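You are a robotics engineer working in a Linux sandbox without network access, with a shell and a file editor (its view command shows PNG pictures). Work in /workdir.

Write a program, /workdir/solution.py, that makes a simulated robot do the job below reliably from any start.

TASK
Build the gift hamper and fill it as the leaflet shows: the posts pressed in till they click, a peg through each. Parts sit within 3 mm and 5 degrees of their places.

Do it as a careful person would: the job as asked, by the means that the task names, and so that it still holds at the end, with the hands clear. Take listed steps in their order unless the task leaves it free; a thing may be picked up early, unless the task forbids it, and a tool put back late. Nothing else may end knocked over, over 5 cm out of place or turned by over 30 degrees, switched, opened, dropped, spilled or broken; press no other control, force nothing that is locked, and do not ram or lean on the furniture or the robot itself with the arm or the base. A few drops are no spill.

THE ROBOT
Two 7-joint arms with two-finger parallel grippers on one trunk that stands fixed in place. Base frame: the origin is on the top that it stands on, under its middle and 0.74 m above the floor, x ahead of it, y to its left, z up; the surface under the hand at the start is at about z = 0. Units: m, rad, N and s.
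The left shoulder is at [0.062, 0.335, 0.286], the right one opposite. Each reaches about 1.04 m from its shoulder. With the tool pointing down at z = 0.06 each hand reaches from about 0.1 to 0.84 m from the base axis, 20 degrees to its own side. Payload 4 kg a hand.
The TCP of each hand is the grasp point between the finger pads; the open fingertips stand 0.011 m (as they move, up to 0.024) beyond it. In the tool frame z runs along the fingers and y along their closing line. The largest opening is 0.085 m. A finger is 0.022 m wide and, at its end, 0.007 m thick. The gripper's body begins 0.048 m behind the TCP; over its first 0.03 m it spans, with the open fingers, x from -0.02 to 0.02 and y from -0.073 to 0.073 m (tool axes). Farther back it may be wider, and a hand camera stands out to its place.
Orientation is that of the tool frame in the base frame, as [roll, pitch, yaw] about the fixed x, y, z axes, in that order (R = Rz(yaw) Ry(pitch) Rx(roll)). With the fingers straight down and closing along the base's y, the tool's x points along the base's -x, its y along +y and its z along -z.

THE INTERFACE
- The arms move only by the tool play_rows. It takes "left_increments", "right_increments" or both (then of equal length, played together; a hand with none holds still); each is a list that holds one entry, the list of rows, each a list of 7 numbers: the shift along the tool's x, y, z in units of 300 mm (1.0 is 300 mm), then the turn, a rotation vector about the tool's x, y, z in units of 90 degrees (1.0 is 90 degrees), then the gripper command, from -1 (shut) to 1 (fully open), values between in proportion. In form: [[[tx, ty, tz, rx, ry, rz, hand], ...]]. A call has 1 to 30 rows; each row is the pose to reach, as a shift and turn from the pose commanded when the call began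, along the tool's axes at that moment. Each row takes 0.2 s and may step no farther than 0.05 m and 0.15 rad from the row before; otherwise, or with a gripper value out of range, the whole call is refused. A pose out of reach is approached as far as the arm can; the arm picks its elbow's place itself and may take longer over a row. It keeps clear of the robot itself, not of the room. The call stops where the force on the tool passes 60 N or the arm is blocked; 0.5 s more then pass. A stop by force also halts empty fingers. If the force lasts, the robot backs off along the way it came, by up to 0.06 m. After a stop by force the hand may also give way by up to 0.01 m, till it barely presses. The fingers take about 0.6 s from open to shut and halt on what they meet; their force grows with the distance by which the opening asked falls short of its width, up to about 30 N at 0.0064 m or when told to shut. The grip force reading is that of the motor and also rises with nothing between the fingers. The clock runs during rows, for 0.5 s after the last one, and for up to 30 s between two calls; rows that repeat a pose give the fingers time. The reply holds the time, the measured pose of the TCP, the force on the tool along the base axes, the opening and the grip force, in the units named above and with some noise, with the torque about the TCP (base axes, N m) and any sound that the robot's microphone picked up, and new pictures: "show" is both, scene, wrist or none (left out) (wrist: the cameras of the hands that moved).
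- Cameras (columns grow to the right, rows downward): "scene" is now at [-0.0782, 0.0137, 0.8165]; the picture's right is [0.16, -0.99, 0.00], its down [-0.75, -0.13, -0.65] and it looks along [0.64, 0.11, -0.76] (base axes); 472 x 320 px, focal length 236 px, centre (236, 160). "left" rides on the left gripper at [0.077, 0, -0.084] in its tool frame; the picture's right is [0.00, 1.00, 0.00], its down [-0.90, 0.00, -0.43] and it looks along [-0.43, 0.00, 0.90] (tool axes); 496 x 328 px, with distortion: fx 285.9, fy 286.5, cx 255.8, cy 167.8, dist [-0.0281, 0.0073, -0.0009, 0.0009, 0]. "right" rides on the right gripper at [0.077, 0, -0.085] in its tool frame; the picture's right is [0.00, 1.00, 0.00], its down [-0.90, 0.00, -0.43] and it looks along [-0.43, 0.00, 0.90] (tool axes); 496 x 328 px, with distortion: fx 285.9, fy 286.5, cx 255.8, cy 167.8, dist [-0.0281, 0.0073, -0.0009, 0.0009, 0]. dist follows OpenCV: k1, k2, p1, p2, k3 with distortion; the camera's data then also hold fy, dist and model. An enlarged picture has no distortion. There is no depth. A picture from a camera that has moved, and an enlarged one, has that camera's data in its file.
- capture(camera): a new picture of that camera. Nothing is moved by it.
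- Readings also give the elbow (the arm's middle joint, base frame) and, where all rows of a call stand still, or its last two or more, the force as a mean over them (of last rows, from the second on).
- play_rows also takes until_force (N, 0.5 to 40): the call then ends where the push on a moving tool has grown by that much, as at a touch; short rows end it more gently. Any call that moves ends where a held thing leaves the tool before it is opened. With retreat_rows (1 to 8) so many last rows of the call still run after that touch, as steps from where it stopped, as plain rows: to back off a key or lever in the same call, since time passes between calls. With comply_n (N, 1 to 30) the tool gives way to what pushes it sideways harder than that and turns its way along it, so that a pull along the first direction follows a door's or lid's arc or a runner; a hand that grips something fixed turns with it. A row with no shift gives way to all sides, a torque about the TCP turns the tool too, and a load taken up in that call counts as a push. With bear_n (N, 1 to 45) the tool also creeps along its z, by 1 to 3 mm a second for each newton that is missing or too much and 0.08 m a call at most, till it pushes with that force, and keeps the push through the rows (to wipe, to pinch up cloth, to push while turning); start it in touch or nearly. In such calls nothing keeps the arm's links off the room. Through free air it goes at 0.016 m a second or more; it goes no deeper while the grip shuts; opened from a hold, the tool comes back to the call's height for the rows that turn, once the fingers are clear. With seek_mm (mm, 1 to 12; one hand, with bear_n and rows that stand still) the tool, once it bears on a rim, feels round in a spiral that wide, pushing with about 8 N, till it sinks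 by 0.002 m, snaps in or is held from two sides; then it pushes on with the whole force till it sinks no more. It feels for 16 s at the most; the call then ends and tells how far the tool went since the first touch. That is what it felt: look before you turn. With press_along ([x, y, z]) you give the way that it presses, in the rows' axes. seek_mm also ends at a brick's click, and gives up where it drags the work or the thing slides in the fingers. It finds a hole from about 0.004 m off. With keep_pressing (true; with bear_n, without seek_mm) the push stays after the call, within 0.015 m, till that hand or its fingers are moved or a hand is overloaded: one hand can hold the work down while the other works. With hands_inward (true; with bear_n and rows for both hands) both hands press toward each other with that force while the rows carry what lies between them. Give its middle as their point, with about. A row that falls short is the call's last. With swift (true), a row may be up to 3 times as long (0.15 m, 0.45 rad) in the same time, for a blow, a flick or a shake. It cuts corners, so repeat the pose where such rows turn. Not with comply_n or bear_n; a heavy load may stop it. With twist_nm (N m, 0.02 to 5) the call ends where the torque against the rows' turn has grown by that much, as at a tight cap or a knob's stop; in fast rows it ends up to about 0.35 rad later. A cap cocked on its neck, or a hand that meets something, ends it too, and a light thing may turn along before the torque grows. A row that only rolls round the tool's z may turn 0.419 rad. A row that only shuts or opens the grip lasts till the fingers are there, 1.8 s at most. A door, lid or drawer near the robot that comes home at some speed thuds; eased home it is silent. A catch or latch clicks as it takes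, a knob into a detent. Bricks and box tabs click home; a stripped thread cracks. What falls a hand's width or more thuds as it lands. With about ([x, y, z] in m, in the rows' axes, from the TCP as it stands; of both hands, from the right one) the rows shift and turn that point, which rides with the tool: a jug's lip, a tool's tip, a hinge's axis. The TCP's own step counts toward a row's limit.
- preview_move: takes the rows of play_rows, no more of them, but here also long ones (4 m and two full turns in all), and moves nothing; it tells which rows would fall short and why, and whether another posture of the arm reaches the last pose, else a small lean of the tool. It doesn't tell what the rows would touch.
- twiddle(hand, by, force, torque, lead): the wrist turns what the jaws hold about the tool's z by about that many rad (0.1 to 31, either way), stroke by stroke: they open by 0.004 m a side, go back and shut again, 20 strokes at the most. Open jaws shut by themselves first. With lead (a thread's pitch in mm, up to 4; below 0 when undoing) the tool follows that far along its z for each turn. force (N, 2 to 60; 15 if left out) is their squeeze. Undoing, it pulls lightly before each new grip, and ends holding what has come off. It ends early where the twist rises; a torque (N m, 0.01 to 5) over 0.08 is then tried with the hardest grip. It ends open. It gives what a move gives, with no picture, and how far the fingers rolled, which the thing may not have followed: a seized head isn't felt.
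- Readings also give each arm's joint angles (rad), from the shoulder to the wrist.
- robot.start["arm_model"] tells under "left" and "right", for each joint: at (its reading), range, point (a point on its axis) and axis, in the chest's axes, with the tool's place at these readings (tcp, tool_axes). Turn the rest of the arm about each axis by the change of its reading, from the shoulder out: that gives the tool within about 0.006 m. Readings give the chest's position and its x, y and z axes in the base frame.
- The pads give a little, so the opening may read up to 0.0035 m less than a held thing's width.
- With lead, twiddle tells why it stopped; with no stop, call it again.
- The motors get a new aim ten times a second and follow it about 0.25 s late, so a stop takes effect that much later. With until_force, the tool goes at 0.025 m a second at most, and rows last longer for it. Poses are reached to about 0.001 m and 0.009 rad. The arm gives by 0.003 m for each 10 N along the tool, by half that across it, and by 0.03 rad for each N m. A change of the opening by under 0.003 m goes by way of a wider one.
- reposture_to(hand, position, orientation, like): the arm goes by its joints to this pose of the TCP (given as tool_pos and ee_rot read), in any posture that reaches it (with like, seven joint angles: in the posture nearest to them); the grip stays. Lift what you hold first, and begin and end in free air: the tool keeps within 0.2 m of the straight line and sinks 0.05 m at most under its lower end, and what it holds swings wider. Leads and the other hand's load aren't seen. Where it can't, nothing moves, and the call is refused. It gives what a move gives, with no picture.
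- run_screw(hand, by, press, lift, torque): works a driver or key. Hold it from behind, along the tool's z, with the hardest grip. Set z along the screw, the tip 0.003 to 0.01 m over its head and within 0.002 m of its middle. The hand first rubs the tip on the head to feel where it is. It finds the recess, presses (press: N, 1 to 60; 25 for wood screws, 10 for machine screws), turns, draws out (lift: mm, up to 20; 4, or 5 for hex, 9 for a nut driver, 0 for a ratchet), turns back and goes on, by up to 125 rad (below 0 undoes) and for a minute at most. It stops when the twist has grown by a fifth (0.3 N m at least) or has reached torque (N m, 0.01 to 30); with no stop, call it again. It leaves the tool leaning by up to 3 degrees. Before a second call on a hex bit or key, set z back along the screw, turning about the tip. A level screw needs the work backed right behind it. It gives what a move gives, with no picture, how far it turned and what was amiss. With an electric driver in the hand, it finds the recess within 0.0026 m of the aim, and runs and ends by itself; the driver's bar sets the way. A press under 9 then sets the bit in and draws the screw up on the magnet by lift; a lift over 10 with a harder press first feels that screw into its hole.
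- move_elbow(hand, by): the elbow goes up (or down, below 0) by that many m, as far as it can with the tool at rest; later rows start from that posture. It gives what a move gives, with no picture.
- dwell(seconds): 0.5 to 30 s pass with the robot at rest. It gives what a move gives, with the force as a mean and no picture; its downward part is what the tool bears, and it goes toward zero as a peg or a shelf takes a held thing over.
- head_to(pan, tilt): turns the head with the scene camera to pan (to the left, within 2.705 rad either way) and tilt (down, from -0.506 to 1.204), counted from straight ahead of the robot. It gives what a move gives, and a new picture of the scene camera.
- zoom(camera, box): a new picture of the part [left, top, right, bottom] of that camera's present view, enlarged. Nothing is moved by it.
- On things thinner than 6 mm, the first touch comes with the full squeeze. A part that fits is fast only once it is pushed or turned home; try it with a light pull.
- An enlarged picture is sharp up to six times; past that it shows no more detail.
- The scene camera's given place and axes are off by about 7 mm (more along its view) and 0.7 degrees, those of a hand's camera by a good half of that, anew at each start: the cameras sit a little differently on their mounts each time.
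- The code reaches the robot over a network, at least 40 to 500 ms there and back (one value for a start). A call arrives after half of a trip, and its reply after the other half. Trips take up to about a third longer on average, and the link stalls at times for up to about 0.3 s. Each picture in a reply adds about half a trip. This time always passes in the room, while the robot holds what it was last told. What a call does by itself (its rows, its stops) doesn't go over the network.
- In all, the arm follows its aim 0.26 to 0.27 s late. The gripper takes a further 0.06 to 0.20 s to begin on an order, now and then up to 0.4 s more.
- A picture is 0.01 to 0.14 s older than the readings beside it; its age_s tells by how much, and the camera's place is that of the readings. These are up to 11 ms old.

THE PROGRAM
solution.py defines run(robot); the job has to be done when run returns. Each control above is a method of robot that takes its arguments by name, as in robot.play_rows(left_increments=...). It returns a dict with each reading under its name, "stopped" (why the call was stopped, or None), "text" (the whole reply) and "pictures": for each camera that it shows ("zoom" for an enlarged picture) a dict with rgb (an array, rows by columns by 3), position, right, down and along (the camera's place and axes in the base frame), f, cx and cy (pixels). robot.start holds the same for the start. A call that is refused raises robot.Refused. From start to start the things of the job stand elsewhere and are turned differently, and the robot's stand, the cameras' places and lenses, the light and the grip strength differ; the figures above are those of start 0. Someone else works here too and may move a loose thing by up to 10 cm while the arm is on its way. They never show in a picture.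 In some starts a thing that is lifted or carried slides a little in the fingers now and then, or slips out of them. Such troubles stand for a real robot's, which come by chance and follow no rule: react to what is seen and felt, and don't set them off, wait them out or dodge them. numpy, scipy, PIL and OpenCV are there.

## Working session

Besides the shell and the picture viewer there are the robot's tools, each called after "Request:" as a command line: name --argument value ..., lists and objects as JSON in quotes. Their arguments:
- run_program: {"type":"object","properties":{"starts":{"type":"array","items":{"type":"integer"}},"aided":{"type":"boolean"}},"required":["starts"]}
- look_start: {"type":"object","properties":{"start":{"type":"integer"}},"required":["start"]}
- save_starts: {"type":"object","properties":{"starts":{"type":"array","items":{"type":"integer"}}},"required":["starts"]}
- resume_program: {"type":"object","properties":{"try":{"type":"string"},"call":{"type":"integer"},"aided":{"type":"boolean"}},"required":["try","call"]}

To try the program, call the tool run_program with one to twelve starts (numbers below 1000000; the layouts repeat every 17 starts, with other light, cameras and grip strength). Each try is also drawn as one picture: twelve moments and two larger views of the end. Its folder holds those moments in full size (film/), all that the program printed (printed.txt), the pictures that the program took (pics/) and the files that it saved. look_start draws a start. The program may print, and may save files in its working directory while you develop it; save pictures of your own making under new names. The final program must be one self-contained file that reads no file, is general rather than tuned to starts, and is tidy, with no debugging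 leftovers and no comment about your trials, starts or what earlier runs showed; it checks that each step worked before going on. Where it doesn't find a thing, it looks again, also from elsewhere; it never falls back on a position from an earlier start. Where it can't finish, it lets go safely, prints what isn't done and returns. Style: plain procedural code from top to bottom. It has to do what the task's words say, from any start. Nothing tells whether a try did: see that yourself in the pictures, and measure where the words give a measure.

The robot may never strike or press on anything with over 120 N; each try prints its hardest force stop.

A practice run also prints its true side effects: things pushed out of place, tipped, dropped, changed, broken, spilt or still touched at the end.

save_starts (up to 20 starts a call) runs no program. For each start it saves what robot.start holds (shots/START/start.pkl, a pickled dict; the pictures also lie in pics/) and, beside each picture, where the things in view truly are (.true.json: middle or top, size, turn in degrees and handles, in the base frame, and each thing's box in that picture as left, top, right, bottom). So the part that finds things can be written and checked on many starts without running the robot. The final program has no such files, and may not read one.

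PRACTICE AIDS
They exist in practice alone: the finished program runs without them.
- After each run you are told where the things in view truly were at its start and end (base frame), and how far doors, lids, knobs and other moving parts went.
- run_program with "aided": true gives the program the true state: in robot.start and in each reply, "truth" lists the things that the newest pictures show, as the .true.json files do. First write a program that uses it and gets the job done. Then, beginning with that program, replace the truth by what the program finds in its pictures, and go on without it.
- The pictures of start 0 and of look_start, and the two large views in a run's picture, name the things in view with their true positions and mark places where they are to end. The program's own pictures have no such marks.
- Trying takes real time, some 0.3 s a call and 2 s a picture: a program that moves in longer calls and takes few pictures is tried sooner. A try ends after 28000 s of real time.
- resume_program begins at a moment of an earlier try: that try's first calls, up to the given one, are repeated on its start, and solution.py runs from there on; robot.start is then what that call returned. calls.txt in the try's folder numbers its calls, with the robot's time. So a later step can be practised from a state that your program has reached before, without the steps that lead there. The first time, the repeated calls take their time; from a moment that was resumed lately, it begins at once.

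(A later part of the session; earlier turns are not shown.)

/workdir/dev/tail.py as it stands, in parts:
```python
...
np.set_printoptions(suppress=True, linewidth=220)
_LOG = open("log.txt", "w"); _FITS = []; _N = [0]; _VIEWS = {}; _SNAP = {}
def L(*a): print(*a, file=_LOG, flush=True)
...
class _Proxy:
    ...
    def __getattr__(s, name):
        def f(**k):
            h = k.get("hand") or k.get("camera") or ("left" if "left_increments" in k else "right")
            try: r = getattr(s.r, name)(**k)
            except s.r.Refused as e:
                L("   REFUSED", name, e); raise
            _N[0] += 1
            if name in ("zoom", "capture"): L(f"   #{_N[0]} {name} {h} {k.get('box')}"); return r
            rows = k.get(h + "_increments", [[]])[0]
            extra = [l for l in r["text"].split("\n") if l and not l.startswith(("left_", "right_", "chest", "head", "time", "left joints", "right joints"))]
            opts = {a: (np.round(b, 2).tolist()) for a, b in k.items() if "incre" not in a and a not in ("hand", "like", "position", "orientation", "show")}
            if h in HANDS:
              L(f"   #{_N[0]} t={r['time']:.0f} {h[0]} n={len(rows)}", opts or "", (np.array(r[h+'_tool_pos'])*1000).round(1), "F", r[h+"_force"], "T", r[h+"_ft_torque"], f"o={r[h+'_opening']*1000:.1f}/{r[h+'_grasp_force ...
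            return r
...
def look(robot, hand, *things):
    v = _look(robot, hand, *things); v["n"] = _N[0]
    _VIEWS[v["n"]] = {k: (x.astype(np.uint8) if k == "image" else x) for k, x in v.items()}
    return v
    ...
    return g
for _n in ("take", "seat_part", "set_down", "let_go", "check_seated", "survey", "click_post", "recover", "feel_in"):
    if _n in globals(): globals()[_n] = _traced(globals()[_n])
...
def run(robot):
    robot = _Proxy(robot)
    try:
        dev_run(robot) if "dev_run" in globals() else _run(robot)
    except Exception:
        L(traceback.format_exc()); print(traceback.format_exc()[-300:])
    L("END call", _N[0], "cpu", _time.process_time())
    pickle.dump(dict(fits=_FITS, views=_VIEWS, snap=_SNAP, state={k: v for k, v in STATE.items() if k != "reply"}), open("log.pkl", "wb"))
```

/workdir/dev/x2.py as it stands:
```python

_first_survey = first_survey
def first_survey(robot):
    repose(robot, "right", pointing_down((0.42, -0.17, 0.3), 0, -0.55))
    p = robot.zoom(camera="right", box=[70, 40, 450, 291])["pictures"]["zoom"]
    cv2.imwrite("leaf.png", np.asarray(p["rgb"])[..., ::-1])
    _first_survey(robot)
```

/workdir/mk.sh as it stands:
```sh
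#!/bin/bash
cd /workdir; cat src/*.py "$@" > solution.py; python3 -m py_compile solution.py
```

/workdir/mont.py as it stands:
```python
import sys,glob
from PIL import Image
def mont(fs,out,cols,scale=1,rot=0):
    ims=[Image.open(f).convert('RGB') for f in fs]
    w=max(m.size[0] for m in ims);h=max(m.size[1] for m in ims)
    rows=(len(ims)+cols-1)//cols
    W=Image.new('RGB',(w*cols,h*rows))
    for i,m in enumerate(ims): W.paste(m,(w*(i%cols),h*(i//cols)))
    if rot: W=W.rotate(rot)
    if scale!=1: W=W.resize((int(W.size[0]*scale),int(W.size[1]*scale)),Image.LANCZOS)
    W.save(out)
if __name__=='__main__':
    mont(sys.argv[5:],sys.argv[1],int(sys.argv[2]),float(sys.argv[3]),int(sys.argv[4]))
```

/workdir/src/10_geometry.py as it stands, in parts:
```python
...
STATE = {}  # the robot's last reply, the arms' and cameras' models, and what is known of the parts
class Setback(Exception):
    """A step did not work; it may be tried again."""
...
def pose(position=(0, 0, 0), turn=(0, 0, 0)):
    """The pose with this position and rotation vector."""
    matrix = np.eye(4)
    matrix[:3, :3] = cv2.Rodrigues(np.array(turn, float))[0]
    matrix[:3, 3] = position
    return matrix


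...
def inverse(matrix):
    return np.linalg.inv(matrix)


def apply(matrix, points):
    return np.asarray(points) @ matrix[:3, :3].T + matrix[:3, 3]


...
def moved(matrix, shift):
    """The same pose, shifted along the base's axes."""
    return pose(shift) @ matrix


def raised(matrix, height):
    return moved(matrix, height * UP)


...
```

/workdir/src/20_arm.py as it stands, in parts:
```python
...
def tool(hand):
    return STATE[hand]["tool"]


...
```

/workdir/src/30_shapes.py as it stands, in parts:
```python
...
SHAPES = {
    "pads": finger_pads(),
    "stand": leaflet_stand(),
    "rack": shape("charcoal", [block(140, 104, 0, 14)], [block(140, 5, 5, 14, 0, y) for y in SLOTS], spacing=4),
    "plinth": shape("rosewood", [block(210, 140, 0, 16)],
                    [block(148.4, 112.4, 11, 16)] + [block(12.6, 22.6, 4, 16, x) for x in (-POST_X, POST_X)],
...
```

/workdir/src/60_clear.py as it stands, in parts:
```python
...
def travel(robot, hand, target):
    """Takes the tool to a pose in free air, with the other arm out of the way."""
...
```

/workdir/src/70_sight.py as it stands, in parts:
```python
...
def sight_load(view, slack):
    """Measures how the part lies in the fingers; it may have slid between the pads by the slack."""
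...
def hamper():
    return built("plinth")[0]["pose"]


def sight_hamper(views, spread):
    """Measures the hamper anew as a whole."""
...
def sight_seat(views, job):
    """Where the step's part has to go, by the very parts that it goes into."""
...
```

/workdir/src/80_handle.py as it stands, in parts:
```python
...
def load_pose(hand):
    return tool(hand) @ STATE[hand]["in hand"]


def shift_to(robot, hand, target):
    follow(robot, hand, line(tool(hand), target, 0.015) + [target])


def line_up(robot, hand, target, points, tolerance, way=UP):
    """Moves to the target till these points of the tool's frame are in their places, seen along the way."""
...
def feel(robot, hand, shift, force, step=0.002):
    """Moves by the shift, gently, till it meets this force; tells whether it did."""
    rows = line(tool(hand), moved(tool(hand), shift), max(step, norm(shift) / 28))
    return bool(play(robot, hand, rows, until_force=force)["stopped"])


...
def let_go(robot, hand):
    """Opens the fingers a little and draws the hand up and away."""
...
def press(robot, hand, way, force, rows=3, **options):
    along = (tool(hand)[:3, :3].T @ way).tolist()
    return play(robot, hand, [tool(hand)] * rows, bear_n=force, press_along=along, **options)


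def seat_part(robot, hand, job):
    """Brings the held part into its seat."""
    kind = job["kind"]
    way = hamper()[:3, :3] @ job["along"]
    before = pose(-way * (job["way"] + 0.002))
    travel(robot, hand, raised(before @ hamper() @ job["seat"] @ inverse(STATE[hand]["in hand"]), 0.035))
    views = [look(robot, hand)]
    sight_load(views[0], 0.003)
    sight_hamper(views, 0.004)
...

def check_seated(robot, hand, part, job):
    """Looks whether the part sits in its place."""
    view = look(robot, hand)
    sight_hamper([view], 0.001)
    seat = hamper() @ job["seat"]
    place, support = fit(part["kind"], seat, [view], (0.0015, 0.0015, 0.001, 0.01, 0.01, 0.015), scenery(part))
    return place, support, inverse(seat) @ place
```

Request:
run_program --starts '[0,1,2]'

```text
start 0: the program ran to its end; ended at 129 s after 54 calls; force stops 0; side effects: hamper long is still touched; picture: runs/012_start0/film.png
truly, at the start (base frame, m): hamper plinth middle [0.512, 0.126, 0.008], turned 100.0 degrees; deep hamper tray middle [0.491, 0.374, 0.03], turned 106.0 degrees; shallow hamper tray middle [0.484, -0.096, 0.021], turned 86.0 degrees; long notched divider middle [0.654, 0.087, 0.02], turned 95.0 degrees; short notched divider middle [0.68, 0.089, 0.02], turned 95.0 degrees; plain divider middle [0.732, 0.094, 0.018], turned 95.0 degrees; plain divider middle [0.706, 0.092, 0.018], turned 95.0 degrees; small dark honey jar middle [0.663, 0.355, 0.021], turned 152.0 degrees; small dark honey jar middle [0.78, 0.431, 0.021], turned 68.0 degrees; small pale honey jar middle [0.675, 0.224, 0.021], turned -88.0 degrees; small pale honey jar middle [0.76, 0.31, 0.021], turned -124.0 degrees; red tea bar middle [0.706, 0.559, 0.012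], turned -177.0 degrees; green tea bar middle [0.432, 0.561, 0.012], turned -17.0 degrees; blue tea bar middle [0.642, 0.46, 0.012], turned 3.0 degrees; hamper lid middle [0.549, -0.313, 0.014], turned -167.0 degrees; bamboo peg middle [0.699, -0.253, 0.005], turned -108.0 degrees
truly, at the end (base frame, m): hamper plinth middle [0.512, 0.126, 0.008], turned 100.0 degrees; deep hamper tray middle [0.511, 0.126, 0.041], turned 100.0 degrees; shallow hamper tray middle [0.484, -0.096, 0.021], turned 86.0 degrees; long notched divider middle [0.511, 0.127, 0.035], turned 101.0 degrees; short notched divider middle [0.68, 0.089, 0.02], turned 95.0 degrees; plain divider middle [0.732, 0.094, 0.018], turned 95.0 degrees; plain divider middle [0.706, 0.092, 0.018], turned 95.0 degrees; small dark honey jar middle [0.663, 0.355, 0.021], turned 152.0 degrees; small dark honey jar middle [0.78, 0.431, 0.021], turned 68.0 degrees; small pale honey jar middle [0.675, 0.224, 0.021], turned -88.0 degrees; small pale honey jar middle [0.76, 0.31, 0.021], turned -124.0 degrees; red tea bar middle [0.706, 0.559, 0.012], turned -177.0 degrees; green tea bar middle [0.432, 0.561, 0.012], turned -17.0 degrees; blue tea bar middle [0.642, 0.46, 0.012], turned 3.0 degrees; hamper lid middle [0.549, -0.313, 0.014], turned -167.0 degrees; bamboo peg middle [0.699, -0.253, 0.005], turned -108.0 degrees
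bot, plan["hand"], job)
    ~~~~~~~~~^^^^^^^^^^^^^^^^^^^^^^^^^^
  File "solution.py", line 1424, in g
    try: return f(*a, **k)
                ~^^^^^^^^^
  File "solution.py", line 1317, in seat_part
    raise Setback(f"the {kind} did not go in")
<run_path>.Setback: the long divider did not go in

start 1: the program ran to its end; ended at 136 s after 68 calls; force stops 0; side effects: hamper long is still touched; picture: runs/012_start1/film.png
truly, at the start (base frame, m): hamper plinth middle [0.516, 0.107, 0.008], turned 91.0 degrees; deep hamper tray middle [0.461, 0.346, 0.03], turned -21.0 degrees; shallow hamper tray middle [0.509, -0.113, 0.021], turned 85.0 degrees; long notched divider middle [0.656, 0.122, 0.02], turned 86.0 degrees; short notched divider middle [0.682, 0.12, 0.02], turned 86.0 degrees; plain divider middle [0.734, 0.116, 0.018], turned 86.0 degrees; plain divider middle [0.708, 0.118, 0.018], turned 86.0 degrees; small dark honey jar middle [0.751, 0.279, 0.021], turned 145.0 degrees; small dark honey jar middle [0.435, 0.589, 0.021], turned -38.0 degrees; small pale honey jar middle [0.623, 0.436, 0.021], turned -36.0 degrees; small pale honey jar middle [0.722, 0.382, 0.021], turned 61.0 degrees; red tea bar middle [0.733, 0.537, 0.012], turned 50.0 degrees; green tea bar middle [0.455, 0.473, 0.012], turned 92.0 degrees; blue tea bar middle [0.587, 0.622, 0.012], turned -50.0 degrees; hamper lid middle [0.513, -0.309, 0.014], turned -109.0 degrees; bamboo peg middle [0.729, -0.249, 0.005], turned 38.0 degrees
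truly, at the end (base frame, m): hamper plinth middle [0.516, 0.106, 0.008], turned 91.0 degrees; deep hamper tray middle [0.516, 0.105, 0.041], turned 91.0 degrees; shallow hamper tray middle [0.509, -0.113, 0.021], turned 85.0 degrees; long notched divider middle [0.516, 0.105, 0.073], turned 91.0 degrees; short notched divider middle [0.682, 0.12, 0.02], turned 86.0 degrees; plain divider middle [0.734, 0.117, 0.018], turned 86.0 degrees; plain divider middle [0.708, 0.118, 0.018], turned 86.0 degrees; small dark honey jar middle [0.751, 0.279, 0.021], turned 145.0 degrees; small dark honey jar middle [0.435, 0.589, 0.021], turned -38.0 degrees; small pale honey jar middle [0.623, 0.436, 0.021], turned -36.0 degrees; small pale honey jar middle [0.722, 0.382, 0.021], turned 61.0 degrees; red tea bar middle [0.733, 0.537, 0.012], turned 50.0 degrees; green tea bar middle [0.455, 0.473, 0.012], turned 92.0 degrees; blue tea bar middle [0.587, 0.622, 0.012], turned -50.0 degrees; hamper lid middle [0.513, -0.309, 0.014], turned -109.0 degrees; bamboo peg middle [0.729, -0.249, 0.005], turned 38.0 degrees
bot, plan["hand"], job)
    ~~~~~~~~~^^^^^^^^^^^^^^^^^^^^^^^^^^
  File "solution.py", line 1424, in g
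    try: return f(*a, **k)
                ~^^^^^^^^^
  File "solution.py", line 1317, in seat_part
    raise Setback(f"the {kind} did not go in")
<run_path>.Setback: the long divider did not go in

start 2: the program ran to its end; ended at 144 s after 66 calls; force stops 0; side effects: hamper long is still touched; picture: runs/012_start2/film.png
truly, at the start (base frame, m): hamper plinth middle [0.566, 0.114, 0.008], turned 88.0 degrees; deep hamper tray middle [0.439, 0.335, 0.03], turned -84.0 degrees; shallow hamper tray middle [0.494, -0.097, 0.021], turned 85.0 degrees; long notched divider middle [0.686, 0.151, 0.02], turned 93.0 degrees; short notched divider middle [0.712, 0.152, 0.02], turned 93.0 degrees; plain divider middle [0.764, 0.155, 0.018], turned 93.0 degrees; plain divider middle [0.738, 0.153, 0.018], turned 93.0 degrees; small dark honey jar middle [0.69, 0.293, 0.021], turned -66.0 degrees; small dark honey jar middle [0.447, 0.072, 0.021], turned -175.0 degrees; small pale honey jar middle [0.778, 0.292, 0.021], turned 24.0 degrees; small pale honey jar middle [0.589, 0.389, 0.021], turned -179.0 degrees; red tea bar middle [0.754, 0.473, 0.012], turned -153.0 degrees; green tea bar middle [0.502, 0.506, 0.012], turned 85.0 degrees; blue tea bar middle [0.62, 0.491, 0.012], turned 162.0 degrees; hamper lid middle [0.588, -0.304, 0.014], turned -73.0 degrees; bamboo peg middle [0.715, -0.363, 0.005], turned 98.0 degrees
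truly, at the end (base frame, m): hamper plinth middle [0.566, 0.114, 0.008], turned 88.0 degrees; deep hamper tray middle [0.567, 0.114, 0.041], turned -92.0 degrees; shallow hamper tray middle [0.494, -0.097, 0.021], turned 85.0 degrees; long notched divider middle [0.567, 0.114, 0.059], turned 88.0 degrees; short notched divider middle [0.712, 0.152, 0.02], turned 93.0 degrees; plain divider middle [0.764, 0.155, 0.018], turned 93.0 degrees; plain divider middle [0.738, 0.153, 0.018], turned 93.0 degrees; small dark honey jar middle [0.69, 0.293, 0.021], turned -66.0 degrees; small dark honey jar middle [0.447, 0.072, 0.021], turned -175.0 degrees; small pale honey jar middle [0.778, 0.292, 0.021], turned 24.0 degrees; small pale honey jar middle [0.589, 0.389, 0.021], turned -179.0 degrees; red tea bar middle [0.754, 0.473, 0.012], turned -153.0 degrees; green tea bar middle [0.502, 0.506, 0.012], turned 85.0 degrees; blue tea bar middle [0.62, 0.491, 0.012], turned 162.0 degrees; hamper lid middle [0.588, -0.304, 0.014], turned -73.0 degrees; bamboo peg middle [0.715, -0.363, 0.005], turned 98.0 degrees
bot, plan["hand"], job)
    ~~~~~~~~~^^^^^^^^^^^^^^^^^^^^^^^^^^
  File "solution.py", line 1424, in g
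    try: return f(*a, **k)
                ~^^^^^^^^^
  File "solution.py", line 1317, in seat_part
    raise Setback(f"the {kind} did not go in")
<run_path>.Setback: the long divider did not go in
```

```bash
cd /workdir && for s in 0 1 2; do echo == $s; awk '/STEP 1 /{f=1} f' runs/012_start$s/log.txt | awk '/seat_part long/{g=1} g' | grep -v "^  File\|^    [a-z~]\|Traceback" | cut -c1-330; done; python3 mont.py pics/a.png 3 0.9 0 runs/012_start?/leaf.png
```

```text
== 0
 > seat_part long divider
   #45 t=112 l n=8  [512.3 126.7 144.5] F [0.2, 0.2, 0.1] T [0.02, 0.03, 0.01] o=4.2/26 j3=0.34
   #46 zoom left [0, 0, 496, 328]
  fit[13] long divider v[46] su=0.88 col=0.87 d=[0.9  0.32 1.13] [ 19.3 -32.3   1.1] at [511.8 126.6 106.4]
  fit[14] hamper v[46] su=0.92 col=1.00 d=[-0.41  0.37 -0.05] [-0.1 -0.2  2.5] at [511.4 126.4  -0. ]
   #47 t=114 l n=4  [510.7 127.2 114.4] F [0.0, -0.7, 0.3] T [0.0, 0.0, 0.0] o=4.2/27 j3=0.31
   #48 zoom left [0, 0, 496, 328]
  fit[15] long divider v[48] su=0.89 col=0.89 d=[0.36 0.05 0.05] [ 2.2 -0.1  0.3] at [511.1 126.9  76.6]
  fit[16] hamper v[46, 48] su=0.91 col=1.00 d=[ 0.12 -0.17 -0.06] [-0.6 -0.4 -0.7] at [511.6 126.5  -0.1]
  fit[17] deep tray v[46, 48] su=0.90 col=0.89 d=[-0. -0. -0.] [-0.1 -0.   0. ] at [511.6 126.5  10.9]
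   #49 t=116 l n=2  [510.7 127.2 109.3] F [0.4, -1.0, 0.7] T [0.0, 0.02, 0.03] o=4.2/26 j3=0.31
   #50 t=117 l n=2  [510.5 126.7 109.8] F [0.6, 0.1, -0.4] T [-0.04, -0.02, -0.02] o=4.2/26 j3=0.32
   #51 t=118 l n=2  [511.2 127.2 109.6] F [-0.6, -0.2, -0.8] T [-0.01, -0.01, 0.01] o=4.2/27 j3=0.31
   #52 t=120 l n=2  [511.1 127.1 109.8] F [-0.4, -0.4, 0.1] T [0.01, -0.01, 0.0] o=4.2/26 j3=0.31
  lined up [0.28 0.11 0.09] [ 1.7 -0.2  2.1]
   #53 t=122 l n=6 {'until_force': 3} [511.1 127.2 105.4] F [0.3, 0.6, 0.8] T [-0.04, 0.05, -0.01] o=4.2/27 j3=0.31 stopped in row 6 (left hand): the force on the tool changed by as much as was asked; the commanded pose now lies on the row's line, as far along as the tool got
   #54 t=128 l n=3 {'bear_n': 8, 'press_along': [0.04, -0.02, 1.0], 'seek_mm': 2} [510.5 127.1  59.5] F [-1.1, -0.5, 0.6] T [0.01, 0.03, -0.03] o=4.2/26 j3=0.31 the left tool went since the first touch: [-0.0004, -0.0001, -0.0272] stopped in row 3 (left hand): it sank and bears again, or is held from two sides; the commanded pos
 ! SETBACK in seat_part the long divider did not go in
                                                  ~~~~^^^^^^^
                ~^^^^^^^^^
<run_path>.Setback: the long divider did not go in

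END call 54 cpu 28.245558258
== 1
 > seat_part long divider
   #53 t=119 l n=8  [515.3 105.7 143.8] F [0.3, -0.2, 0.2] T [-0.02, 0.01, 0.04] o=3.9/31 j3=0.35
   #54 zoom left [0, 0, 496, 328]
  fit[13] long divider v[54] su=0.91 col=0.84 d=[1.32 0.01 0.51] [ -0.1 -33.9   0.3] at [516.  105.7 105.1]
  fit[14] hamper v[54] su=0.95 col=1.00 d=[ 0.72  0.23 -0.35] [ 0.3 -0.4 -5.8] at [516.  105.1  -0.3]
   #55 t=120 l n=4  [516.  106.6 112.8] F [0.7, 0.5, -0.2] T [0.0, 0.03, 0.02] o=3.9/31 j3=0.32
   #56 zoom left [0, 0, 496, 328]
  fit[15] long divider v[56] su=0.89 col=0.84 d=[0.3  0.01 0.13] [-0.  -1.7 -0.1] at [516.1 105.6  74.7]
  fit[16] hamper v[54, 56] su=0.93 col=1.00 d=[-0.03  0.12 -0.24] [ 0.9 -1.5 -0.1] at [515.9 105.1  -0.2]
  fit[17] deep tray v[54, 56] su=0.94 col=0.83 d=[-0.   -0.01 -0.02] [ 0.  -0.2 -0.3] at [515.9 105.1  10.7]
   #57 t=122 l n=2  [514.9 106.2 111. ] F [0.4, 0.3, -0.3] T [0.01, 0.0, -0.05] o=3.9/31 j3=0.32
   #58 t=123 l n=2  [515.5 104.7 110.2] F [0.3, 0.7, -1.1] T [-0.01, 0.04, -0.02] o=3.9/32 j3=0.32
   #59 t=124 l n=2  [516.8 104.9 111.3] F [-0.7, -0.6, -0.6] T [-0.02, 0.02, 0.01] o=3.9/32 j3=0.32
   #60 t=125 l n=2  [514.2 105.2 109.8] F [0.0, 0.0, 0.0] T [-0.01, -0.02, 0.0] o=3.9/31 j3=0.32
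   #61 t=126 l n=2  [515.3 104.9 110. ] F [0.2, -0.4, -0.3] T [0.03, -0.01, -0.01] o=3.9/31 j3=0.32
   #62 t=127 l n=2  [516.5 105.3 109.9] F [0.1, -0.3, -0.6] T [0.04, 0.01, 0.01] o=3.9/31 j3=0.32
   #63 t=128 l n=2  [516.5 105.2 109.7] F [-1.0, 0.5, 0.0] T [-0.01, 0.02, -0.01] o=3.9/32 j3=0.32
   #64 t=129 l n=2  [516.2 105.  110.8] F [-0.3, 0.2, -0.7] T [-0.02, 0.04, 0.02] o=3.9/32 j3=0.32
   #65 t=130 l n=2  [515.1 104.9 109.6] F [1.3, 0.8, -0.7] T [0.0, 0.02, 0.04] o=3.9/32 j3=0.32
   #66 t=131 l n=2  [516.3 105.2 110.2] F [-1.2, 0.1, 0.4] T [0.01, 0.01, 0.01] o=3.9/32 j3=0.32
  lined up [-0.15  0.37 -0.19] [ 0.4 -0.8 -2.9]
   #67 t=133 l n=7 {'until_force': 3} [516.3 106.7 105.8] F [-1.0, 0.5, 0.5] T [-0.03, 0.0, -0.06] o=3.9/31 j3=0.32 stopped in row 7 (left hand): the force on the tool changed by as much as was asked; the commanded pose now lies on the row's line, as far along as the tool got
   #68 t=136 l n=3 {'bear_n': 8, 'press_along': [0.04, 0.0, 1.0], 'seek_mm': 2} [516.3 107.8  97. ] F [-0.5, 0.4, 0.2] T [-0.02, 0.0, 0.0] o=3.9/32 j3=0.29 the left tool went since the first touch: [-0.0005, 0.0004, -0.0063] stopped in row 3 (left hand): it sank and bears again, or is held from two sides; the commanded pose is n
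 ! SETBACK in seat_part the long divider did not go in
                                                  ~~~~^^^^^^^
                ~^^^^^^^^^
<run_path>.Setback: the long divider did not go in

END call 68 cpu 28.842079675
== 2
 > seat_part long divider
   #55 t=120 l n=7  [567.3 114.  147.8] F [0.2, -0.1, 0.0] T [-0.02, 0.02, -0.02] o=4.2/17 j3=0.26
   #56 zoom left [0, 0, 496, 328]
  fit[13] long divider v[56] su=0.91 col=0.83 d=[2.08 0.02 1.31] [ -0.1 -33.3  -0.4] at [568.1 116.3 109.6]
  fit[14] hamper v[56] su=0.93 col=1.00 d=[ 0.74 -0.66  0.06] [0.5 0.3 0.3] at [567.  114.9   0.1]
   #57 t=122 l n=4  [566.2 113.8 113.6] F [0.2, -0.4, -0.6] T [0.0, -0.03, 0.01] o=4.2/17 j3=0.23
   #58 zoom left [0, 0, 496, 328]
  fit[15] long divider v[58] su=0.89 col=0.85 d=[ 0.03 -0.    0.08] [ 0.  -1.6  0.2] at [566.5 114.7  75.8]
  fit[16] hamper v[56, 58] su=0.89 col=1.00 d=[-0.06  0.13  0.16] [1.1 0.8 0. ] at [566.9 114.9   0.2]
  fit[17] deep tray v[56, 58] su=0.92 col=0.92 d=[-0.   -0.01  0.  ] [ 0.1  0.2 -0.3] at [566.9 114.9  11.2]
   #59 t=125 l n=2  [566.5 114.1 109.6] F [-0.1, 0.2, -1.1] T [-0.02, 0.01, 0.0] o=4.2/17 j3=0.23
   #60 t=126 l n=2  [566.7 114.9 110.2] F [1.0, -0.7, 0.0] T [-0.01, 0.02, 0.02] o=4.2/17 j3=0.23
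   #61 t=127 l n=2  [566.8 113.8 110.1] F [-0.1, -0.5, -0.9] T [0.01, -0.03, -0.03] o=4.2/17 j3=0.23
   #62 t=128 l n=2  [567.1 114.3 110.3] F [0.2, -0.1, -0.9] T [0.03, 0.01, 0.0] o=4.2/16 j3=0.23
   #63 t=130 l n=2  [566.8 114.5 109.7] F [0.1, 0.4, 0.5] T [0.02, -0.02, 0.01] o=4.2/17 j3=0.23
  lined up [ 0.16 -0.09  0.45] [-1.7 -2.9 -3.2]
   #64 t=132 l n=6 {'until_force': 3} [566.7 115.3 104.4] F [-0.1, 1.1, 2.1] T [-0.1, 0.02, 0.0] o=4.2/17 j3=0.23
   #65 t=134 l n=24 {'until_force': 4} [567.1 115.   97. ] F [0.8, 0.9, 0.2] T [-0.1, 0.01, 0.0] o=4.2/16 j3=0.22 stopped in row 6 (left hand): the force on the tool changed by as much as was asked; the commanded pose now lies on the row's line, as far along as the tool got
   #66 t=144 l n=3 {'bear_n': 8, 'press_along': [0.04, -0.0, 1.0], 'seek_mm': 2} [566.8 115.9  82.8] F [0.6, 0.1, 0.2] T [-0.02, 0.01, -0.02] o=4.2/17 j3=0.22 the left tool went since the first touch: [-0.0001, 0.001, -0.014] stopped in row 3 (left hand): it sank and bears again, or is held from two sides; the commanded pose is 
 ! SETBACK in seat_part the long divider did not go in
                                                  ~~~~^^^^^^^
                ~^^^^^^^^^
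<run_path>.Setback: the long divider did not go in

END call 66 cpu 28.284502929
```

View /workdir/pics/a.png

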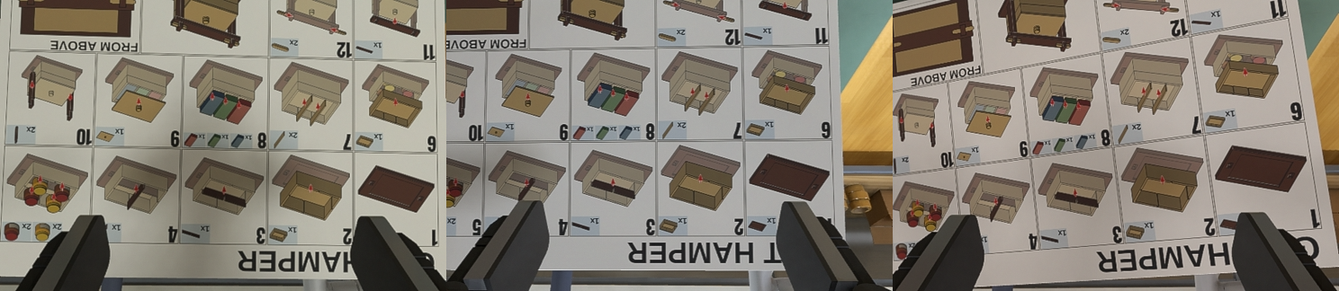

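```bash
cd /workdir && python3 - <<'E'
def sub(f,a,b):
    s=open(f).read(); assert a in s,(f,a); open(f,'w').write(s.replace(a,b))
s=open('src/80_handle.py').read()
i=s.index('def seat_part'); j=s.index('def check_seated')
new='''def aim_at_seat(robot, hand, job):
    """Brings the held part just before its seat; returns the seat's pose."""
    kind, way = job["kind"], hamper()[:3, :3] @ job["along"]
    before = pose(-way * (job["way"] + 0.0015))
    travel(robot, hand, raised(before @ hamper() @ job["seat"] @ inverse(STATE[hand]["in hand"]), 0.035))
    views = [look(robot, hand)]
    sight_load(views[0], 0.003)
    sight_hamper(views, 0.004)
    shift_to(robot, hand, raised(before @ hamper() @ job["seat"] @ inverse(STATE[hand]["in hand"]), 0.003))
    views.append(look(robot, hand))
    sight_load(views[1], 0.0007)
    sight_hamper(views, 0.001)
    seat = sight_seat(views, job)
    points = apply(STATE[hand]["in hand"], SHAPES[kind]["corners"])
    tolerance = 0.001 if "jar" in kind or "bar" in kind or kind == "peg" else 0.0004
    line_up(robot, hand, before @ seat @ inverse(STATE[hand]["in hand"]), points, tolerance, way)
    return seat


def slide_in(robot, hand, job, seat):
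    """Pushes the held part to its seat, and feels round where it catches; tells whether it got there."""
    way = hamper()[:3, :3] @ job["along"]

    def left():
        return (seat - load_pose(hand))[:3, 3] @ way - job["drop"]

    rim = job["way"] - job["drop"] - 0.0015
    feel(robot, hand, way * (left() - rim + 0.002), 3, 0.001)
    for attempt in range(4):
        if attempt or left() > rim:
            press(robot, hand, way, 8, seek_mm=2)
        if left() > rim:
            return False
        feel(robot, hand, way * (left() + (0 if job["drop"] else 0.0015)), 9)
        if left() < 0.0015 or job["kind"] == "post" and left() < 0.005:
            return True
    return False


def seat_part(robot, hand, job):
    """Brings the held part into its seat and lets go."""
    way = hamper()[:3, :3] @ job["along"]
    for _ in range(4):
        seat = aim_at_seat(robot, hand, job)
        start = tool(hand)
        if slide_in(robot, hand, job, seat):
            break
        shift_to(robot, hand, moved(tool(hand), way * ((start - tool(hand))[:3, 3] @ way - 0.005)))
    else:
        raise Setback(f"the {job['kind']} did not go in")
    if job["kind"] == "post":
        press(robot, hand, way, 20, 8)
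        press(robot, hand, way, 30, 8)
        press(robot, hand, way, 40, 8)
    part = STATE[hand]["held"]
    let_go(robot, hand)
    part["pose"] = seat


'''
open('src/80_handle.py','w').write(s[:i]+new+s[j:])
sub('dev/tail.py','"click_post", "recover", "feel_in"','"click_post", "recover", "slide_in", "aim_at_seat"')
sub('dev/tail.py','''L(traceback.format_exc()); print(traceback.format_exc()[-300:])''','''L(traceback.format_exc()); print(traceback.format_exc()[-100:])''')
sub('dev/tail.py','''            opts = {''','''            extra = [l.replace("the force on the tool changed by as much as was asked; the commanded pose now lies on the row's line, as far along as the tool got", "UF") for l in extra]
            _CALLS.append((name, k, {a: b for a, b in r.items() if a not in ("pictures", "text")}))
            opts = {''')
sub('dev/tail.py','_SNAP = {}','_SNAP = {}; _CALLS = []')
sub('dev/tail.py','dict(fits=_FITS,','dict(calls=_CALLS, fits=_FITS,')
E
./mk.sh dev/tail.py dev/x2.py
```

```text
(no output)
```

Request:
run_program --starts '[3,5,6]'

```text
start 3: the program ran to its end; ended at 58 s after 17 calls; force stops 0; side effects: none; picture: runs/013_start3/film.png
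truly, at the start (base frame, m): hamper plinth middle [0.537, 0.115, 0.008], turned 91.0 degrees; deep hamper tray middle [0.468, 0.321, 0.03], turned 15.0 degrees; shallow hamper tray middle [0.499, -0.097, 0.021], turned 80.0 degrees; long notched divider middle [0.703, 0.174, 0.02], turned 101.0 degrees; short notched divider middle [0.728, 0.179, 0.02], turned 101.0 degrees; plain divider middle [0.779, 0.188, 0.018], turned 101.0 degrees; plain divider middle [0.754, 0.183, 0.018], turned 101.0 degrees; small dark honey jar middle [0.407, 0.482, 0.021], turned -35.0 degrees; small dark honey jar middle [0.547, 0.489, 0.021], turned -150.0 degrees; small pale honey jar middle [0.611, 0.273, 0.021], turned 146.0 degrees; small pale honey jar middle [0.463, 0.569, 0.021], turned -143.0 degrees; red tea bar middle [0.725, 0.36, 0.012], turned 158.0 degrees; green tea bar middle [0.642, 0.467, 0.012], turned 7.0 degrees; blue tea bar middle [0.723, 0.513, 0.012], turned -160.0 degrees; hamper lid middle [0.493, -0.319, 0.014], turned 108.0 degrees; bamboo peg middle [0.669, -0.362, 0.005], turned 102.0 degrees
truly, at the end (base frame, m): hamper plinth middle [0.537, 0.115, 0.008], turned 91.0 degrees; deep hamper tray middle [0.543, 0.37, 0.03], turned 15.0 degrees; shallow hamper tray middle [0.499, -0.097, 0.021], turned 80.0 degrees; long notched divider middle [0.703, 0.174, 0.02], turned 101.0 degrees; short notched divider middle [0.728, 0.179, 0.02], turned 101.0 degrees; plain divider middle [0.779, 0.188, 0.018], turned 101.0 degrees; plain divider middle [0.754, 0.183, 0.018], turned 101.0 degrees; small dark honey jar middle [0.407, 0.482, 0.021], turned -35.0 degrees; small dark honey jar middle [0.547, 0.489, 0.021], turned -150.0 degrees; small pale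 honey jar middle [0.611, 0.273, 0.021], turned 146.0 degrees; small pale honey jar middle [0.463, 0.569, 0.021], turned -143.0 degrees; red tea bar middle [0.725, 0.36, 0.012], turned 158.0 degrees; green tea bar middle [0.642, 0.467, 0.012], turned 7.0 degrees; blue tea bar middle [0.723, 0.513, 0.012], turned -160.0 degrees; hamper lid middle [0.493, -0.319, 0.014], turned 108.0 degrees; bamboo peg middle [0.669, -0.362, 0.005], turned 102.0 degrees
se Setback(f"the {kind} is not where it was")
<run_path>.Setback: the deep tray is not where it was

start 5: the program ran to its end; ended at 243 s after 84 calls; force stops 0; side effects: hamper long is still touched; hamper deep does not stay where it was left; picture: runs/013_start5/film.png
truly, at the start (base frame, m): hamper plinth middle [0.516, 0.124, 0.008], turned 79.0 degrees; deep hamper tray middle [0.518, 0.34, 0.03], turned 90.0 degrees; shallow hamper tray middle [0.516, -0.094, 0.021], turned 96.0 degrees; long notched divider middle [0.715, 0.178, 0.02], turned 85.0 degrees; short notched divider middle [0.741, 0.176, 0.02], turned 85.0 degrees; plain divider middle [0.793, 0.171, 0.018], turned 85.0 degrees; plain divider middle [0.767, 0.173, 0.018], turned 85.0 degrees; small dark honey jar middle [0.766, 0.462, 0.021], turned 170.0 degrees; small dark honey jar middle [0.635, 0.295, 0.021], turned 57.0 degrees; small pale honey jar middle [0.797, 0.345, 0.021], turned -142.0 degrees; small pale honey jar middle [0.659, 0.372, 0.021], turned 100.0 degrees; red tea bar middle [0.7, 0.511, 0.012], turned 178.0 degrees; green tea bar middle [0.44, 0.501, 0.012], turned -179.0 degrees; blue tea bar middle [0.574, 0.529, 0.012], turned -23.0 degrees; hamper lid middle [0.528, -0.29, 0.014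], turned -89.0 degrees; bamboo peg middle [0.782, -0.273, 0.005], turned 114.0 degrees
truly, at the end (base frame, m): hamper plinth middle [0.516, 0.122, 0.008], turned 80.0 degrees; deep hamper tray middle [0.512, 0.119, 0.119], turned 81.0 degrees; shallow hamper tray middle [0.516, -0.094, 0.021], turned 96.0 degrees; long notched divider middle [0.513, 0.119, 0.135], turned 81.0 degrees; short notched divider middle [0.741, 0.176, 0.02], turned 85.0 degrees; plain divider middle [0.793, 0.171, 0.018], turned 85.0 degrees; plain divider middle [0.767, 0.173, 0.018], turned 85.0 degrees; small dark honey jar middle [0.766, 0.462, 0.021], turned 170.0 degrees; small dark honey jar middle [0.635, 0.295, 0.021], turned 57.0 degrees; small pale honey jar middle [0.797, 0.345, 0.021], turned -142.0 degrees; small pale honey jar middle [0.659, 0.372, 0.021], turned 100.0 degrees; red tea bar middle [0.7, 0.511, 0.012], turned 178.0 degrees; green tea bar middle [0.44, 0.501, 0.012], turned -179.0 degrees; blue tea bar middle [0.574, 0.529, 0.012], turned -23.0 degrees; hamper lid middle [0.528, -0.29, 0.014], turned -89.0 degrees; bamboo peg middle [0.717, -0.35, 0.005], turned -58.0 degrees
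 raise Setback("the hamper is not where it was")
<run_path>.Setback: the hamper is not where it was

start 6: the program ran to its end; ended at 203 s after 73 calls; force stops 0; side effects: hamper long is still touched; picture: runs/013_start6/film.png
truly, at the start (base frame, m): hamper plinth middle [0.567, 0.132, 0.008], turned 92.0 degrees; deep hamper tray middle [0.489, 0.345, 0.03], turned 89.0 degrees; shallow hamper tray middle [0.513, -0.081, 0.021], turned 97.0 degrees; long notched divider middle [0.692, 0.164, 0.02], turned 80.0 degrees; short notched divider middle [0.717, 0.16, 0.02], turned 80.0 degrees; plain divider middle [0.768, 0.15, 0.018], turned 80.0 degrees; plain divider middle [0.743, 0.155, 0.018], turned 80.0 degrees; small dark honey jar middle [0.435, 0.166, 0.021], turned 76.0 degrees; small dark honey jar middle [0.788, 0.481, 0.021], turned -59.0 degrees; small pale honey jar middle [0.67, 0.319, 0.021], turned 14.0 degrees; small pale honey jar middle [0.746, 0.372, 0.021], turned -106.0 degrees; red tea bar middle [0.688, 0.556, 0.012], turned 174.0 degrees; green tea bar middle [0.491, 0.546, 0.012], turned -157.0 degrees; blue tea bar middle [0.656, 0.428, 0.012], turned 168.0 degrees; hamper lid middle [0.497, -0.291, 0.014], turned 98.0 degrees; bamboo peg middle [0.629, -0.248, 0.005], turned 51.0 degrees
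truly, at the end (base frame, m): hamper plinth middle [0.567, 0.133, 0.008], turned 93.0 degrees; deep hamper tray middle [0.57, 0.125, 0.074], turned 93.0 degrees; shallow hamper tray middle [0.513, -0.081, 0.021], turned 97.0 degrees; long notched divider middle [0.57, 0.125, 0.091], turned 93.0 degrees; short notched divider middle [0.718, 0.16, 0.02], turned 80.0 degrees; plain divider middle [0.769, 0.15, 0.018], turned 80.0 degrees; plain divider middle [0.744, 0.155, 0.018], turned 80.0 degrees; small dark honey jar middle [0.435, 0.166, 0.021], turned 76.0 degrees; small dark honey jar middle [0.788, 0.481, 0.021], turned -59.0 degrees; small pale honey jar middle [0.67, 0.319, 0.021], turned 14.0 degrees; small pale honey jar middle [0.746, 0.372, 0.021], turned -106.0 degrees; red tea bar middle [0.688, 0.556, 0.012], turned 174.0 degrees; green tea bar middle [0.491, 0.546, 0.012], turned -157.0 degrees; blue tea bar middle [0.656, 0.428, 0.012], turned 168.0 degrees; hamper lid middle [0.497, -0.291, 0.014], turned 98.0 degrees; bamboo peg middle [0.629, -0.248, 0.005], turned 51.0 degrees
 raise Setback("the hamper is not where it was")
<run_path>.Setback: the hamper is not where it was
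```

```bash
cd /workdir && for s in 5 6; do echo == $s; awk '/STEP 1 /{f=1} f' runs/013_start$s/log.txt | awk '/seat_part long/{g=1} g' | grep -v "^  File\|^    [a-z~ ]\|Traceback" | cut -c1-330 | head -42; done; python3 mont.py pics/a.png 3 0.7 0 runs/013_start?/leaf.png
```

```text
== 5
 > seat_part long divider
 > aim_at_seat long divider
   #47 t=98 l n=10  [517.  123.9 140.4] F [-0.1, 0.3, -0.2] T [0.0, 0.01, 0.02] o=4.0/19 j3=0.23
   #48 zoom left [0, 0, 496, 328]
  fit[13] long divider v[48] su=0.91 col=0.85 d=[1.55 0.02 0.68] [ -0.3 -37.9  -0.5] at [517.3 126.  102.3]
  fit[14] hamper v[48] su=0.88 col=1.00 d=[-0.25  3.98  2.59] [ 0.4 -1.1 -3.9] at [511.6 124.5   2.6]
   #49 t=100 l n=3  [512.8 123.6 116.5] F [-0.3, 1.3, 0.4] T [0.01, 0.03, 0.02] o=4.0/18 j3=0.21
   #50 zoom left [0, 0, 496, 328]
  fit[15] long divider v[50] su=0.91 col=0.88 d=[0.21 0.01 0.08] [-0.  -2.2 -0. ] at [512.7 125.   78.5]
  fit[16] hamper v[48, 50] su=0.91 col=1.00 d=[0.04 0.17 2.59] [ 1.3 -1.7 -0. ] at [511.4 124.6   2.6]
  fit[17] deep tray v[48, 50] su=0.92 col=0.92 d=[0.01 0.   0.07] [ 0.3 -0.3 -0. ] at [511.4 124.6  13.7]
   #51 t=101 l n=2  [510.9 123.  112.2] F [0.2, -0.5, -0.7] T [-0.04, 0.01, -0.03] o=4.0/19 j3=0.20
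   #52 t=102 l n=2  [511.2 123.  113. ] F [-0.9, -0.4, 0.3] T [0.01, 0.0, 0.05] o=4.0/19 j3=0.20
  lined up [ 0.13  0.   -0.82] [ 0.1 -4.7  4.7]
 > slide_in long divider
   #53 t=104 l n=6 {'until_force': 3} [511.1 123.1 109.3] F [-0.5, -1.5, 1.1] T [0.04, 0.0, -0.04] o=4.0/19 j3=0.19
   #54 t=109 l n=3 {'bear_n': 8, 'press_along': [0.05, 0.0, 1.0], 'seek_mm': 2} [511.7 123.8  85.6] F [1.0, 0.7, 1.4] T [-0.01, 0.02, 0.01] o=4.0/18 j3=0.14 the left tool went since the first touch: [0.0003, 0.0005, -0.0211] stopped in row 3 (left hand): it sank and bears again, or is held from two sides; the commanded pose is n
   #55 t=110 l n=14 {'until_force': 9} [511.8 123.8  85.6] F [0.2, 0.1, 1.2] T [-0.01, 0.04, 0.02] o=4.0/19 j3=0.14 stopped in row 4 (left hand): UF
   #56 t=128 l n=3 {'bear_n': 8, 'press_along': [0.12, 0.0, 0.99], 'seek_mm': 2} [512.5 123.7  84.6] F [0.4, 2.2, 9.6] T [0.01, 0.12, 0.1] o=4.0/19 j3=0.15 the left tool went since the first touch: [0.0004, -0.0001, -0.001]
   #57 t=129 l n=13 {'until_force': 9} [512.3 122.5  84.7] F [0.5, 0.4, 0.1] T [0.01, 0.04, 0.01] o=4.0/19 j3=0.15 stopped in row 4 (left hand): UF
   #58 t=146 l n=3 {'bear_n': 8, 'press_along': [0.12, -0.0, 0.99], 'seek_mm': 2} [514.3 121.7  81.7] F [-1.8, 2.4, 8.8] T [0.02, 0.11, 0.06] o=4.0/19 j3=0.15 the left tool went since the first touch: [0.0019, -0.0004, -0.001]
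   #59 t=148 l n=12 {'until_force': 9} [514.  121.   81.6] F [0.2, 1.4, 1.4] T [-0.08, -0.01, 0.05] o=4.0/19 j3=0.16 stopped in row 4 (left hand): UF
   #60 t=165 l n=3 {'bear_n': 8, 'press_along': [0.12, 0.0, 0.99], 'seek_mm': 2} [514.5 119.5  80.3] F [-5.0, 6.4, 9.5] T [0.03, 0.02, -0.33] o=4.3/20 j3=0.19 the left tool went since the first touch: [0.0005, -0.001, -0.001]
   #61 t=166 l n=11 {'until_force': 9} [514.5 117.4  77.5] F [-1.5, 0.8, 1.1] T [-0.03, 0.01, -0.04] o=3.8/18 j3=0.19 stopped in row 5 (left hand): UF
   #62 t=168 l n=4  [514.2 116.9 118.3] F [0.5, 0.0, 0.6] T [0.03, 0.0, 0.01] o=3.8/19 j3=0.21
 > aim_at_seat long divider
   #63 t=169 l n=4  [510.9 122.9 147.3] F [-0.6, -0.6, -0.2] T [-0.01, -0.01, -0.03] o=3.8/18 j3=0.24
   #64 zoom left [0, 0, 496, 328]
  fit[18] long divider v[64] su=0.89 col=0.87 d=[-0.02  0.03  0.25] [-0.4  0.1 -1.3] at [510.6 124.  109.5]
  fit[19] hamper v[64] su=0.90 col=1.00 d=[-2.51 -2.58  2.33] [ 0.4 -1.1 22.7] at [513.5 121.7   2.3]
   #65 t=171 l n=4  [515.3 119.9 114.8] F [-0.5, 0.7, 0.3] T [-0.02, 0.01, 0.01] o=3.8/19 j3=0.24
   #66 zoom left [0, 0, 496, 328]
  fit[20] long divider v[66] su=0.90 col=0.87 d=[0.26 0.01 0.12] [-0.  -1.   0.4] at [514.9 121.4  77.1]
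  fit[21] hamper v[64, 66] su=0.86 col=1.00 d=[-0.25  0.18  2.43] [ 1.4 -0.9  0.5] at [513.3 121.4   2.4]
  fit[22] deep tray v[64, 66] su=0.89 col=0.92 d=[0.   0.01 0.08] [ 0.4 -0.3  0.1] at [513.3 121.4  13.5]
   #67 t=172 l n=2  [514.5 119.8 111.6] F [0.0, 0.3, -0.2] T [0.01, 0.01, 0.01] o=3.8/18 j3=0.24
   #68 t=173 l n=2  [513.7 119.7 112. ] F [0.2, -0.6, -0.3] T [-0.01, -0.03, 0.03] o=3.8/19 j3=0.23
   #69 t=174 l n=2  [512.3 119.5 111.5] F [-0.3, 0.3, 0.0] T [0.01, -0.02, 0.04] o=3.8/18 j3=0.24
   #70 t=175 l n=2  [512.3 119.5 111.4] F [-0.1, 0.7, 0.2] T [0.03, -0.03, 0.02] o=3.8/19 j3=0.24
   #71 t=176 l n=2  [513.5 119.8 111.2] F [0.5, -0.2, -0.6] T [0.0, 0.02, 0.02] o=3.8/18 j3=0.24
   #72 t=177 l n=2  [513.4 119.8 111.2] F [0.7, 0.7, 0.1] T [0.02, 0.03, 0.02] o=3.8/18 j3=0.24
   #73 t=178 l n=2  [513.3 119.2 111.4] F [-0.1, -0.4, 0.1] T [-0.01, 0.01, 0.03] o=3.8/19 j3=0.24
== 6
 > seat_part long divider
 > aim_at_seat long divider
   #50 t=119 l n=8  [565.1 132.6 144.1] F [0.7, -0.3, 0.0] T [-0.02, -0.02, 0.0] o=3.9/29 j3=0.29
   #51 zoom left [0, 0, 496, 328]
  fit[13] long divider v[51] su=0.91 col=0.82 d=[1.63 0.03 0.77] [ -0.4 -37.8  -0.7] at [565.5 134.1 106.2]
  fit[14] hamper v[51] su=0.93 col=1.00 d=[-0.27 -0.55 -0.18] [ 0.2 -0.   2.5] at [567.9 131.4  -0.2]
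   #52 t=122 l n=4  [568.7 131.5 112.5] F [-0.1, 0.4, 0.2] T [0.01, 0.02, 0.0] o=3.9/30 j3=0.27
   #53 zoom left [0, 0, 496, 328]
  fit[15] long divider v[53] su=0.89 col=0.83 d=[0.22 0.01 0.06] [-0.  -0.7  0.3] at [568.6 131.5  74.7]
  fit[16] hamper v[51, 53] su=0.94 col=1.00 d=[ 0.01  0.06 -0.14] [ 0.3 -0.1  0.3] at [567.8 131.4  -0.1]
  fit[17] deep tray v[51, 53] su=0.94 col=0.91 d=[-0.03 -0.01 -0.01] [-0.   0.3 -0.2] at [567.9 131.4  10.8]
   #54 t=124 l n=2  [567.8 131.1 109.4] F [0.3, 0.3, 0.1] T [0.0, -0.03, 0.01] o=3.9/30 j3=0.26
   #55 t=125 l n=2  [567.8 131.1 109.4] F [-0.8, 0.3, 0.6] T [0.02, 0.0, 0.04] o=3.9/29 j3=0.26
   #56 t=126 l n=2  [567.8 131.1 109.4] F [0.6, 0.3, 0.8] T [0.03, 0.0, -0.03] o=3.9/30 j3=0.26
   #57 t=128 l n=2  [568.3 132.1 108.3] F [-0.5, -0.4, 0.0] T [0.0, 0.02, 0.04] o=3.9/30 j3=0.27
   #58 t=129 l n=2  [567.5 133.  109. ] F [0.1, -0.4, 0.2] T [-0.02, -0.01, 0.0] o=3.9/29 j3=0.26
   #59 t=130 l n=2  [568.8 131.9 110.2] F [-0.2, -0.1, -0.1] T [-0.01, 0.0, 0.01] o=3.9/29 j3=0.26
   #60 t=132 l n=2  [567.7 131.4 109.2] F [0.5, -1.3, -0.1] T [0.0, 0.0, 0.0] o=3.9/29 j3=0.27
  lined up [-0.24 -0.17 -0.28] [5.1 4.9 1.6]
 > slide_in long divider
   #61 t=134 l n=6 {'until_force': 3} [567.6 131.3 105.2] F [-0.1, -0.1, 0.7] T [-0.06, -0.01, -0.01] o=3.9/29 j3=0.26 stopped in row 6 (left hand): UF
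   #62 t=138 l n=25 {'until_force': 9} [567.4 131.5  82.8] F [-0.4, 0.6, 1.3] T [0.0, 0.0, -0.02] o=3.9/30 j3=0.25 stopped in row 16 (left hand): UF
   #63 t=156 l n=3 {'bear_n': 8, 'press_along': [0.05, 0.01, 1.0], 'seek_mm': 2} [568.2 133.4  81.1] F [-0.7, 1.2, 7.7] T [0.1, -0.04, -0.12] o=3.9/30 j3=0.27 the left tool went since the first touch: [0.0003, 0.0022, -0.0018]
   #64 t=158 l n=13 {'until_force': 9} [567.7 133.4  80.8] F [0.0, 0.7, 0.9] T [-0.03, -0.04, -0.06] o=3.9/30 j3=0.27 stopped in row 4 (left hand): UF
   #65 t=175 l n=3 {'bear_n': 8, 'press_along': [0.04, -0.01, 1.0], 'seek_mm': 2} [567.9 133.4  78.6] F [-4.3, 2.0, 10.4] T [-0.02, 0.15, 0.09] o=3.9/30 j3=0.27 the left tool went since the first touch: [0.0004, 0.0, -0.0018]
   #66 t=177 l n=12 {'until_force': 9} [567.6 133.5  78.5] F [-1.3, 0.8, 1.1] T [-0.02, -0.01, -0.06] o=3.9/29 j3=0.28 stopped in row 5 (left hand): UF
   #67 t=194 l n=3 {'bear_n': 8, 'press_along': [0.04, 0.0, 1.0], 'seek_mm': 2} [568.4 133.4  77.9] F [-0.6, -0.7, 9.0] T [-0.05, 0.03, 0.08] o=3.9/30 j3=0.28 the left tool went since the first touch: [0.0003, 0.0003, -0.001]
   #68 t=196 l n=11 {'until_force': 9} [567.8 134.2  77.9] F [1.8, -0.8, 0.0] T [-0.06, 0.06, 0.04] o=3.9/30 j3=0.28 stopped in row 4 (left hand): UF
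   #69 t=198 l n=4  [566.8 134.6 113.4] F [0.3, 0.6, -1.4] T [-0.03, 0.02, -0.01] o=3.9/30 j3=0.30
 > aim_at_seat long divider
   #70 t=200 l n=4  [567.4 131.5 145.9] F [-0.5, 1.3, -2.1] T [0.02, 0.0, -0.02] o=3.9/30 j3=0.31
   #71 zoom left [0, 0, 496, 328]
  fit[18] long divider v[71] su=0.82 col=0.81 d=[-0.01  0.44 -0.41] [13.2 17.8 -1.5] at [566.8 131.7 107.6]
  fit[19] hamper v[71] su=0.39 col=1.00 d=[-3.06  0.48  1.52] [0.  0.2 4.9] at [567.5 128.3   1.5]
   #72 t=202 l n=4  [569.2 127.3 112.6] F [-0.2, 0.0, -1.4] T [-0.01, -0.01, 0.02] o=3.9/30 j3=0.31
   #73 zoom left [0, 0, 496, 328]
  fit[20] long divider v[73] su=0.82 col=0.75 d=[ 0.09  0.04 -0.03] [ 1.   0.4 -0.3] at [569.3 128.   74.5]
  fit[21] hamper v[71, 73] su=0.30 col=1.00 d=[-0.   -0.32  1.41] [0.3 0.3 2.5] at [567.8 128.4   1.4]
 ! SETBACK in aim_at_seat the hamper is not where it was
 ! SETBACK in seat_part the hamper is not where it was
<run_path>.Setback: the hamper is not where it was
```

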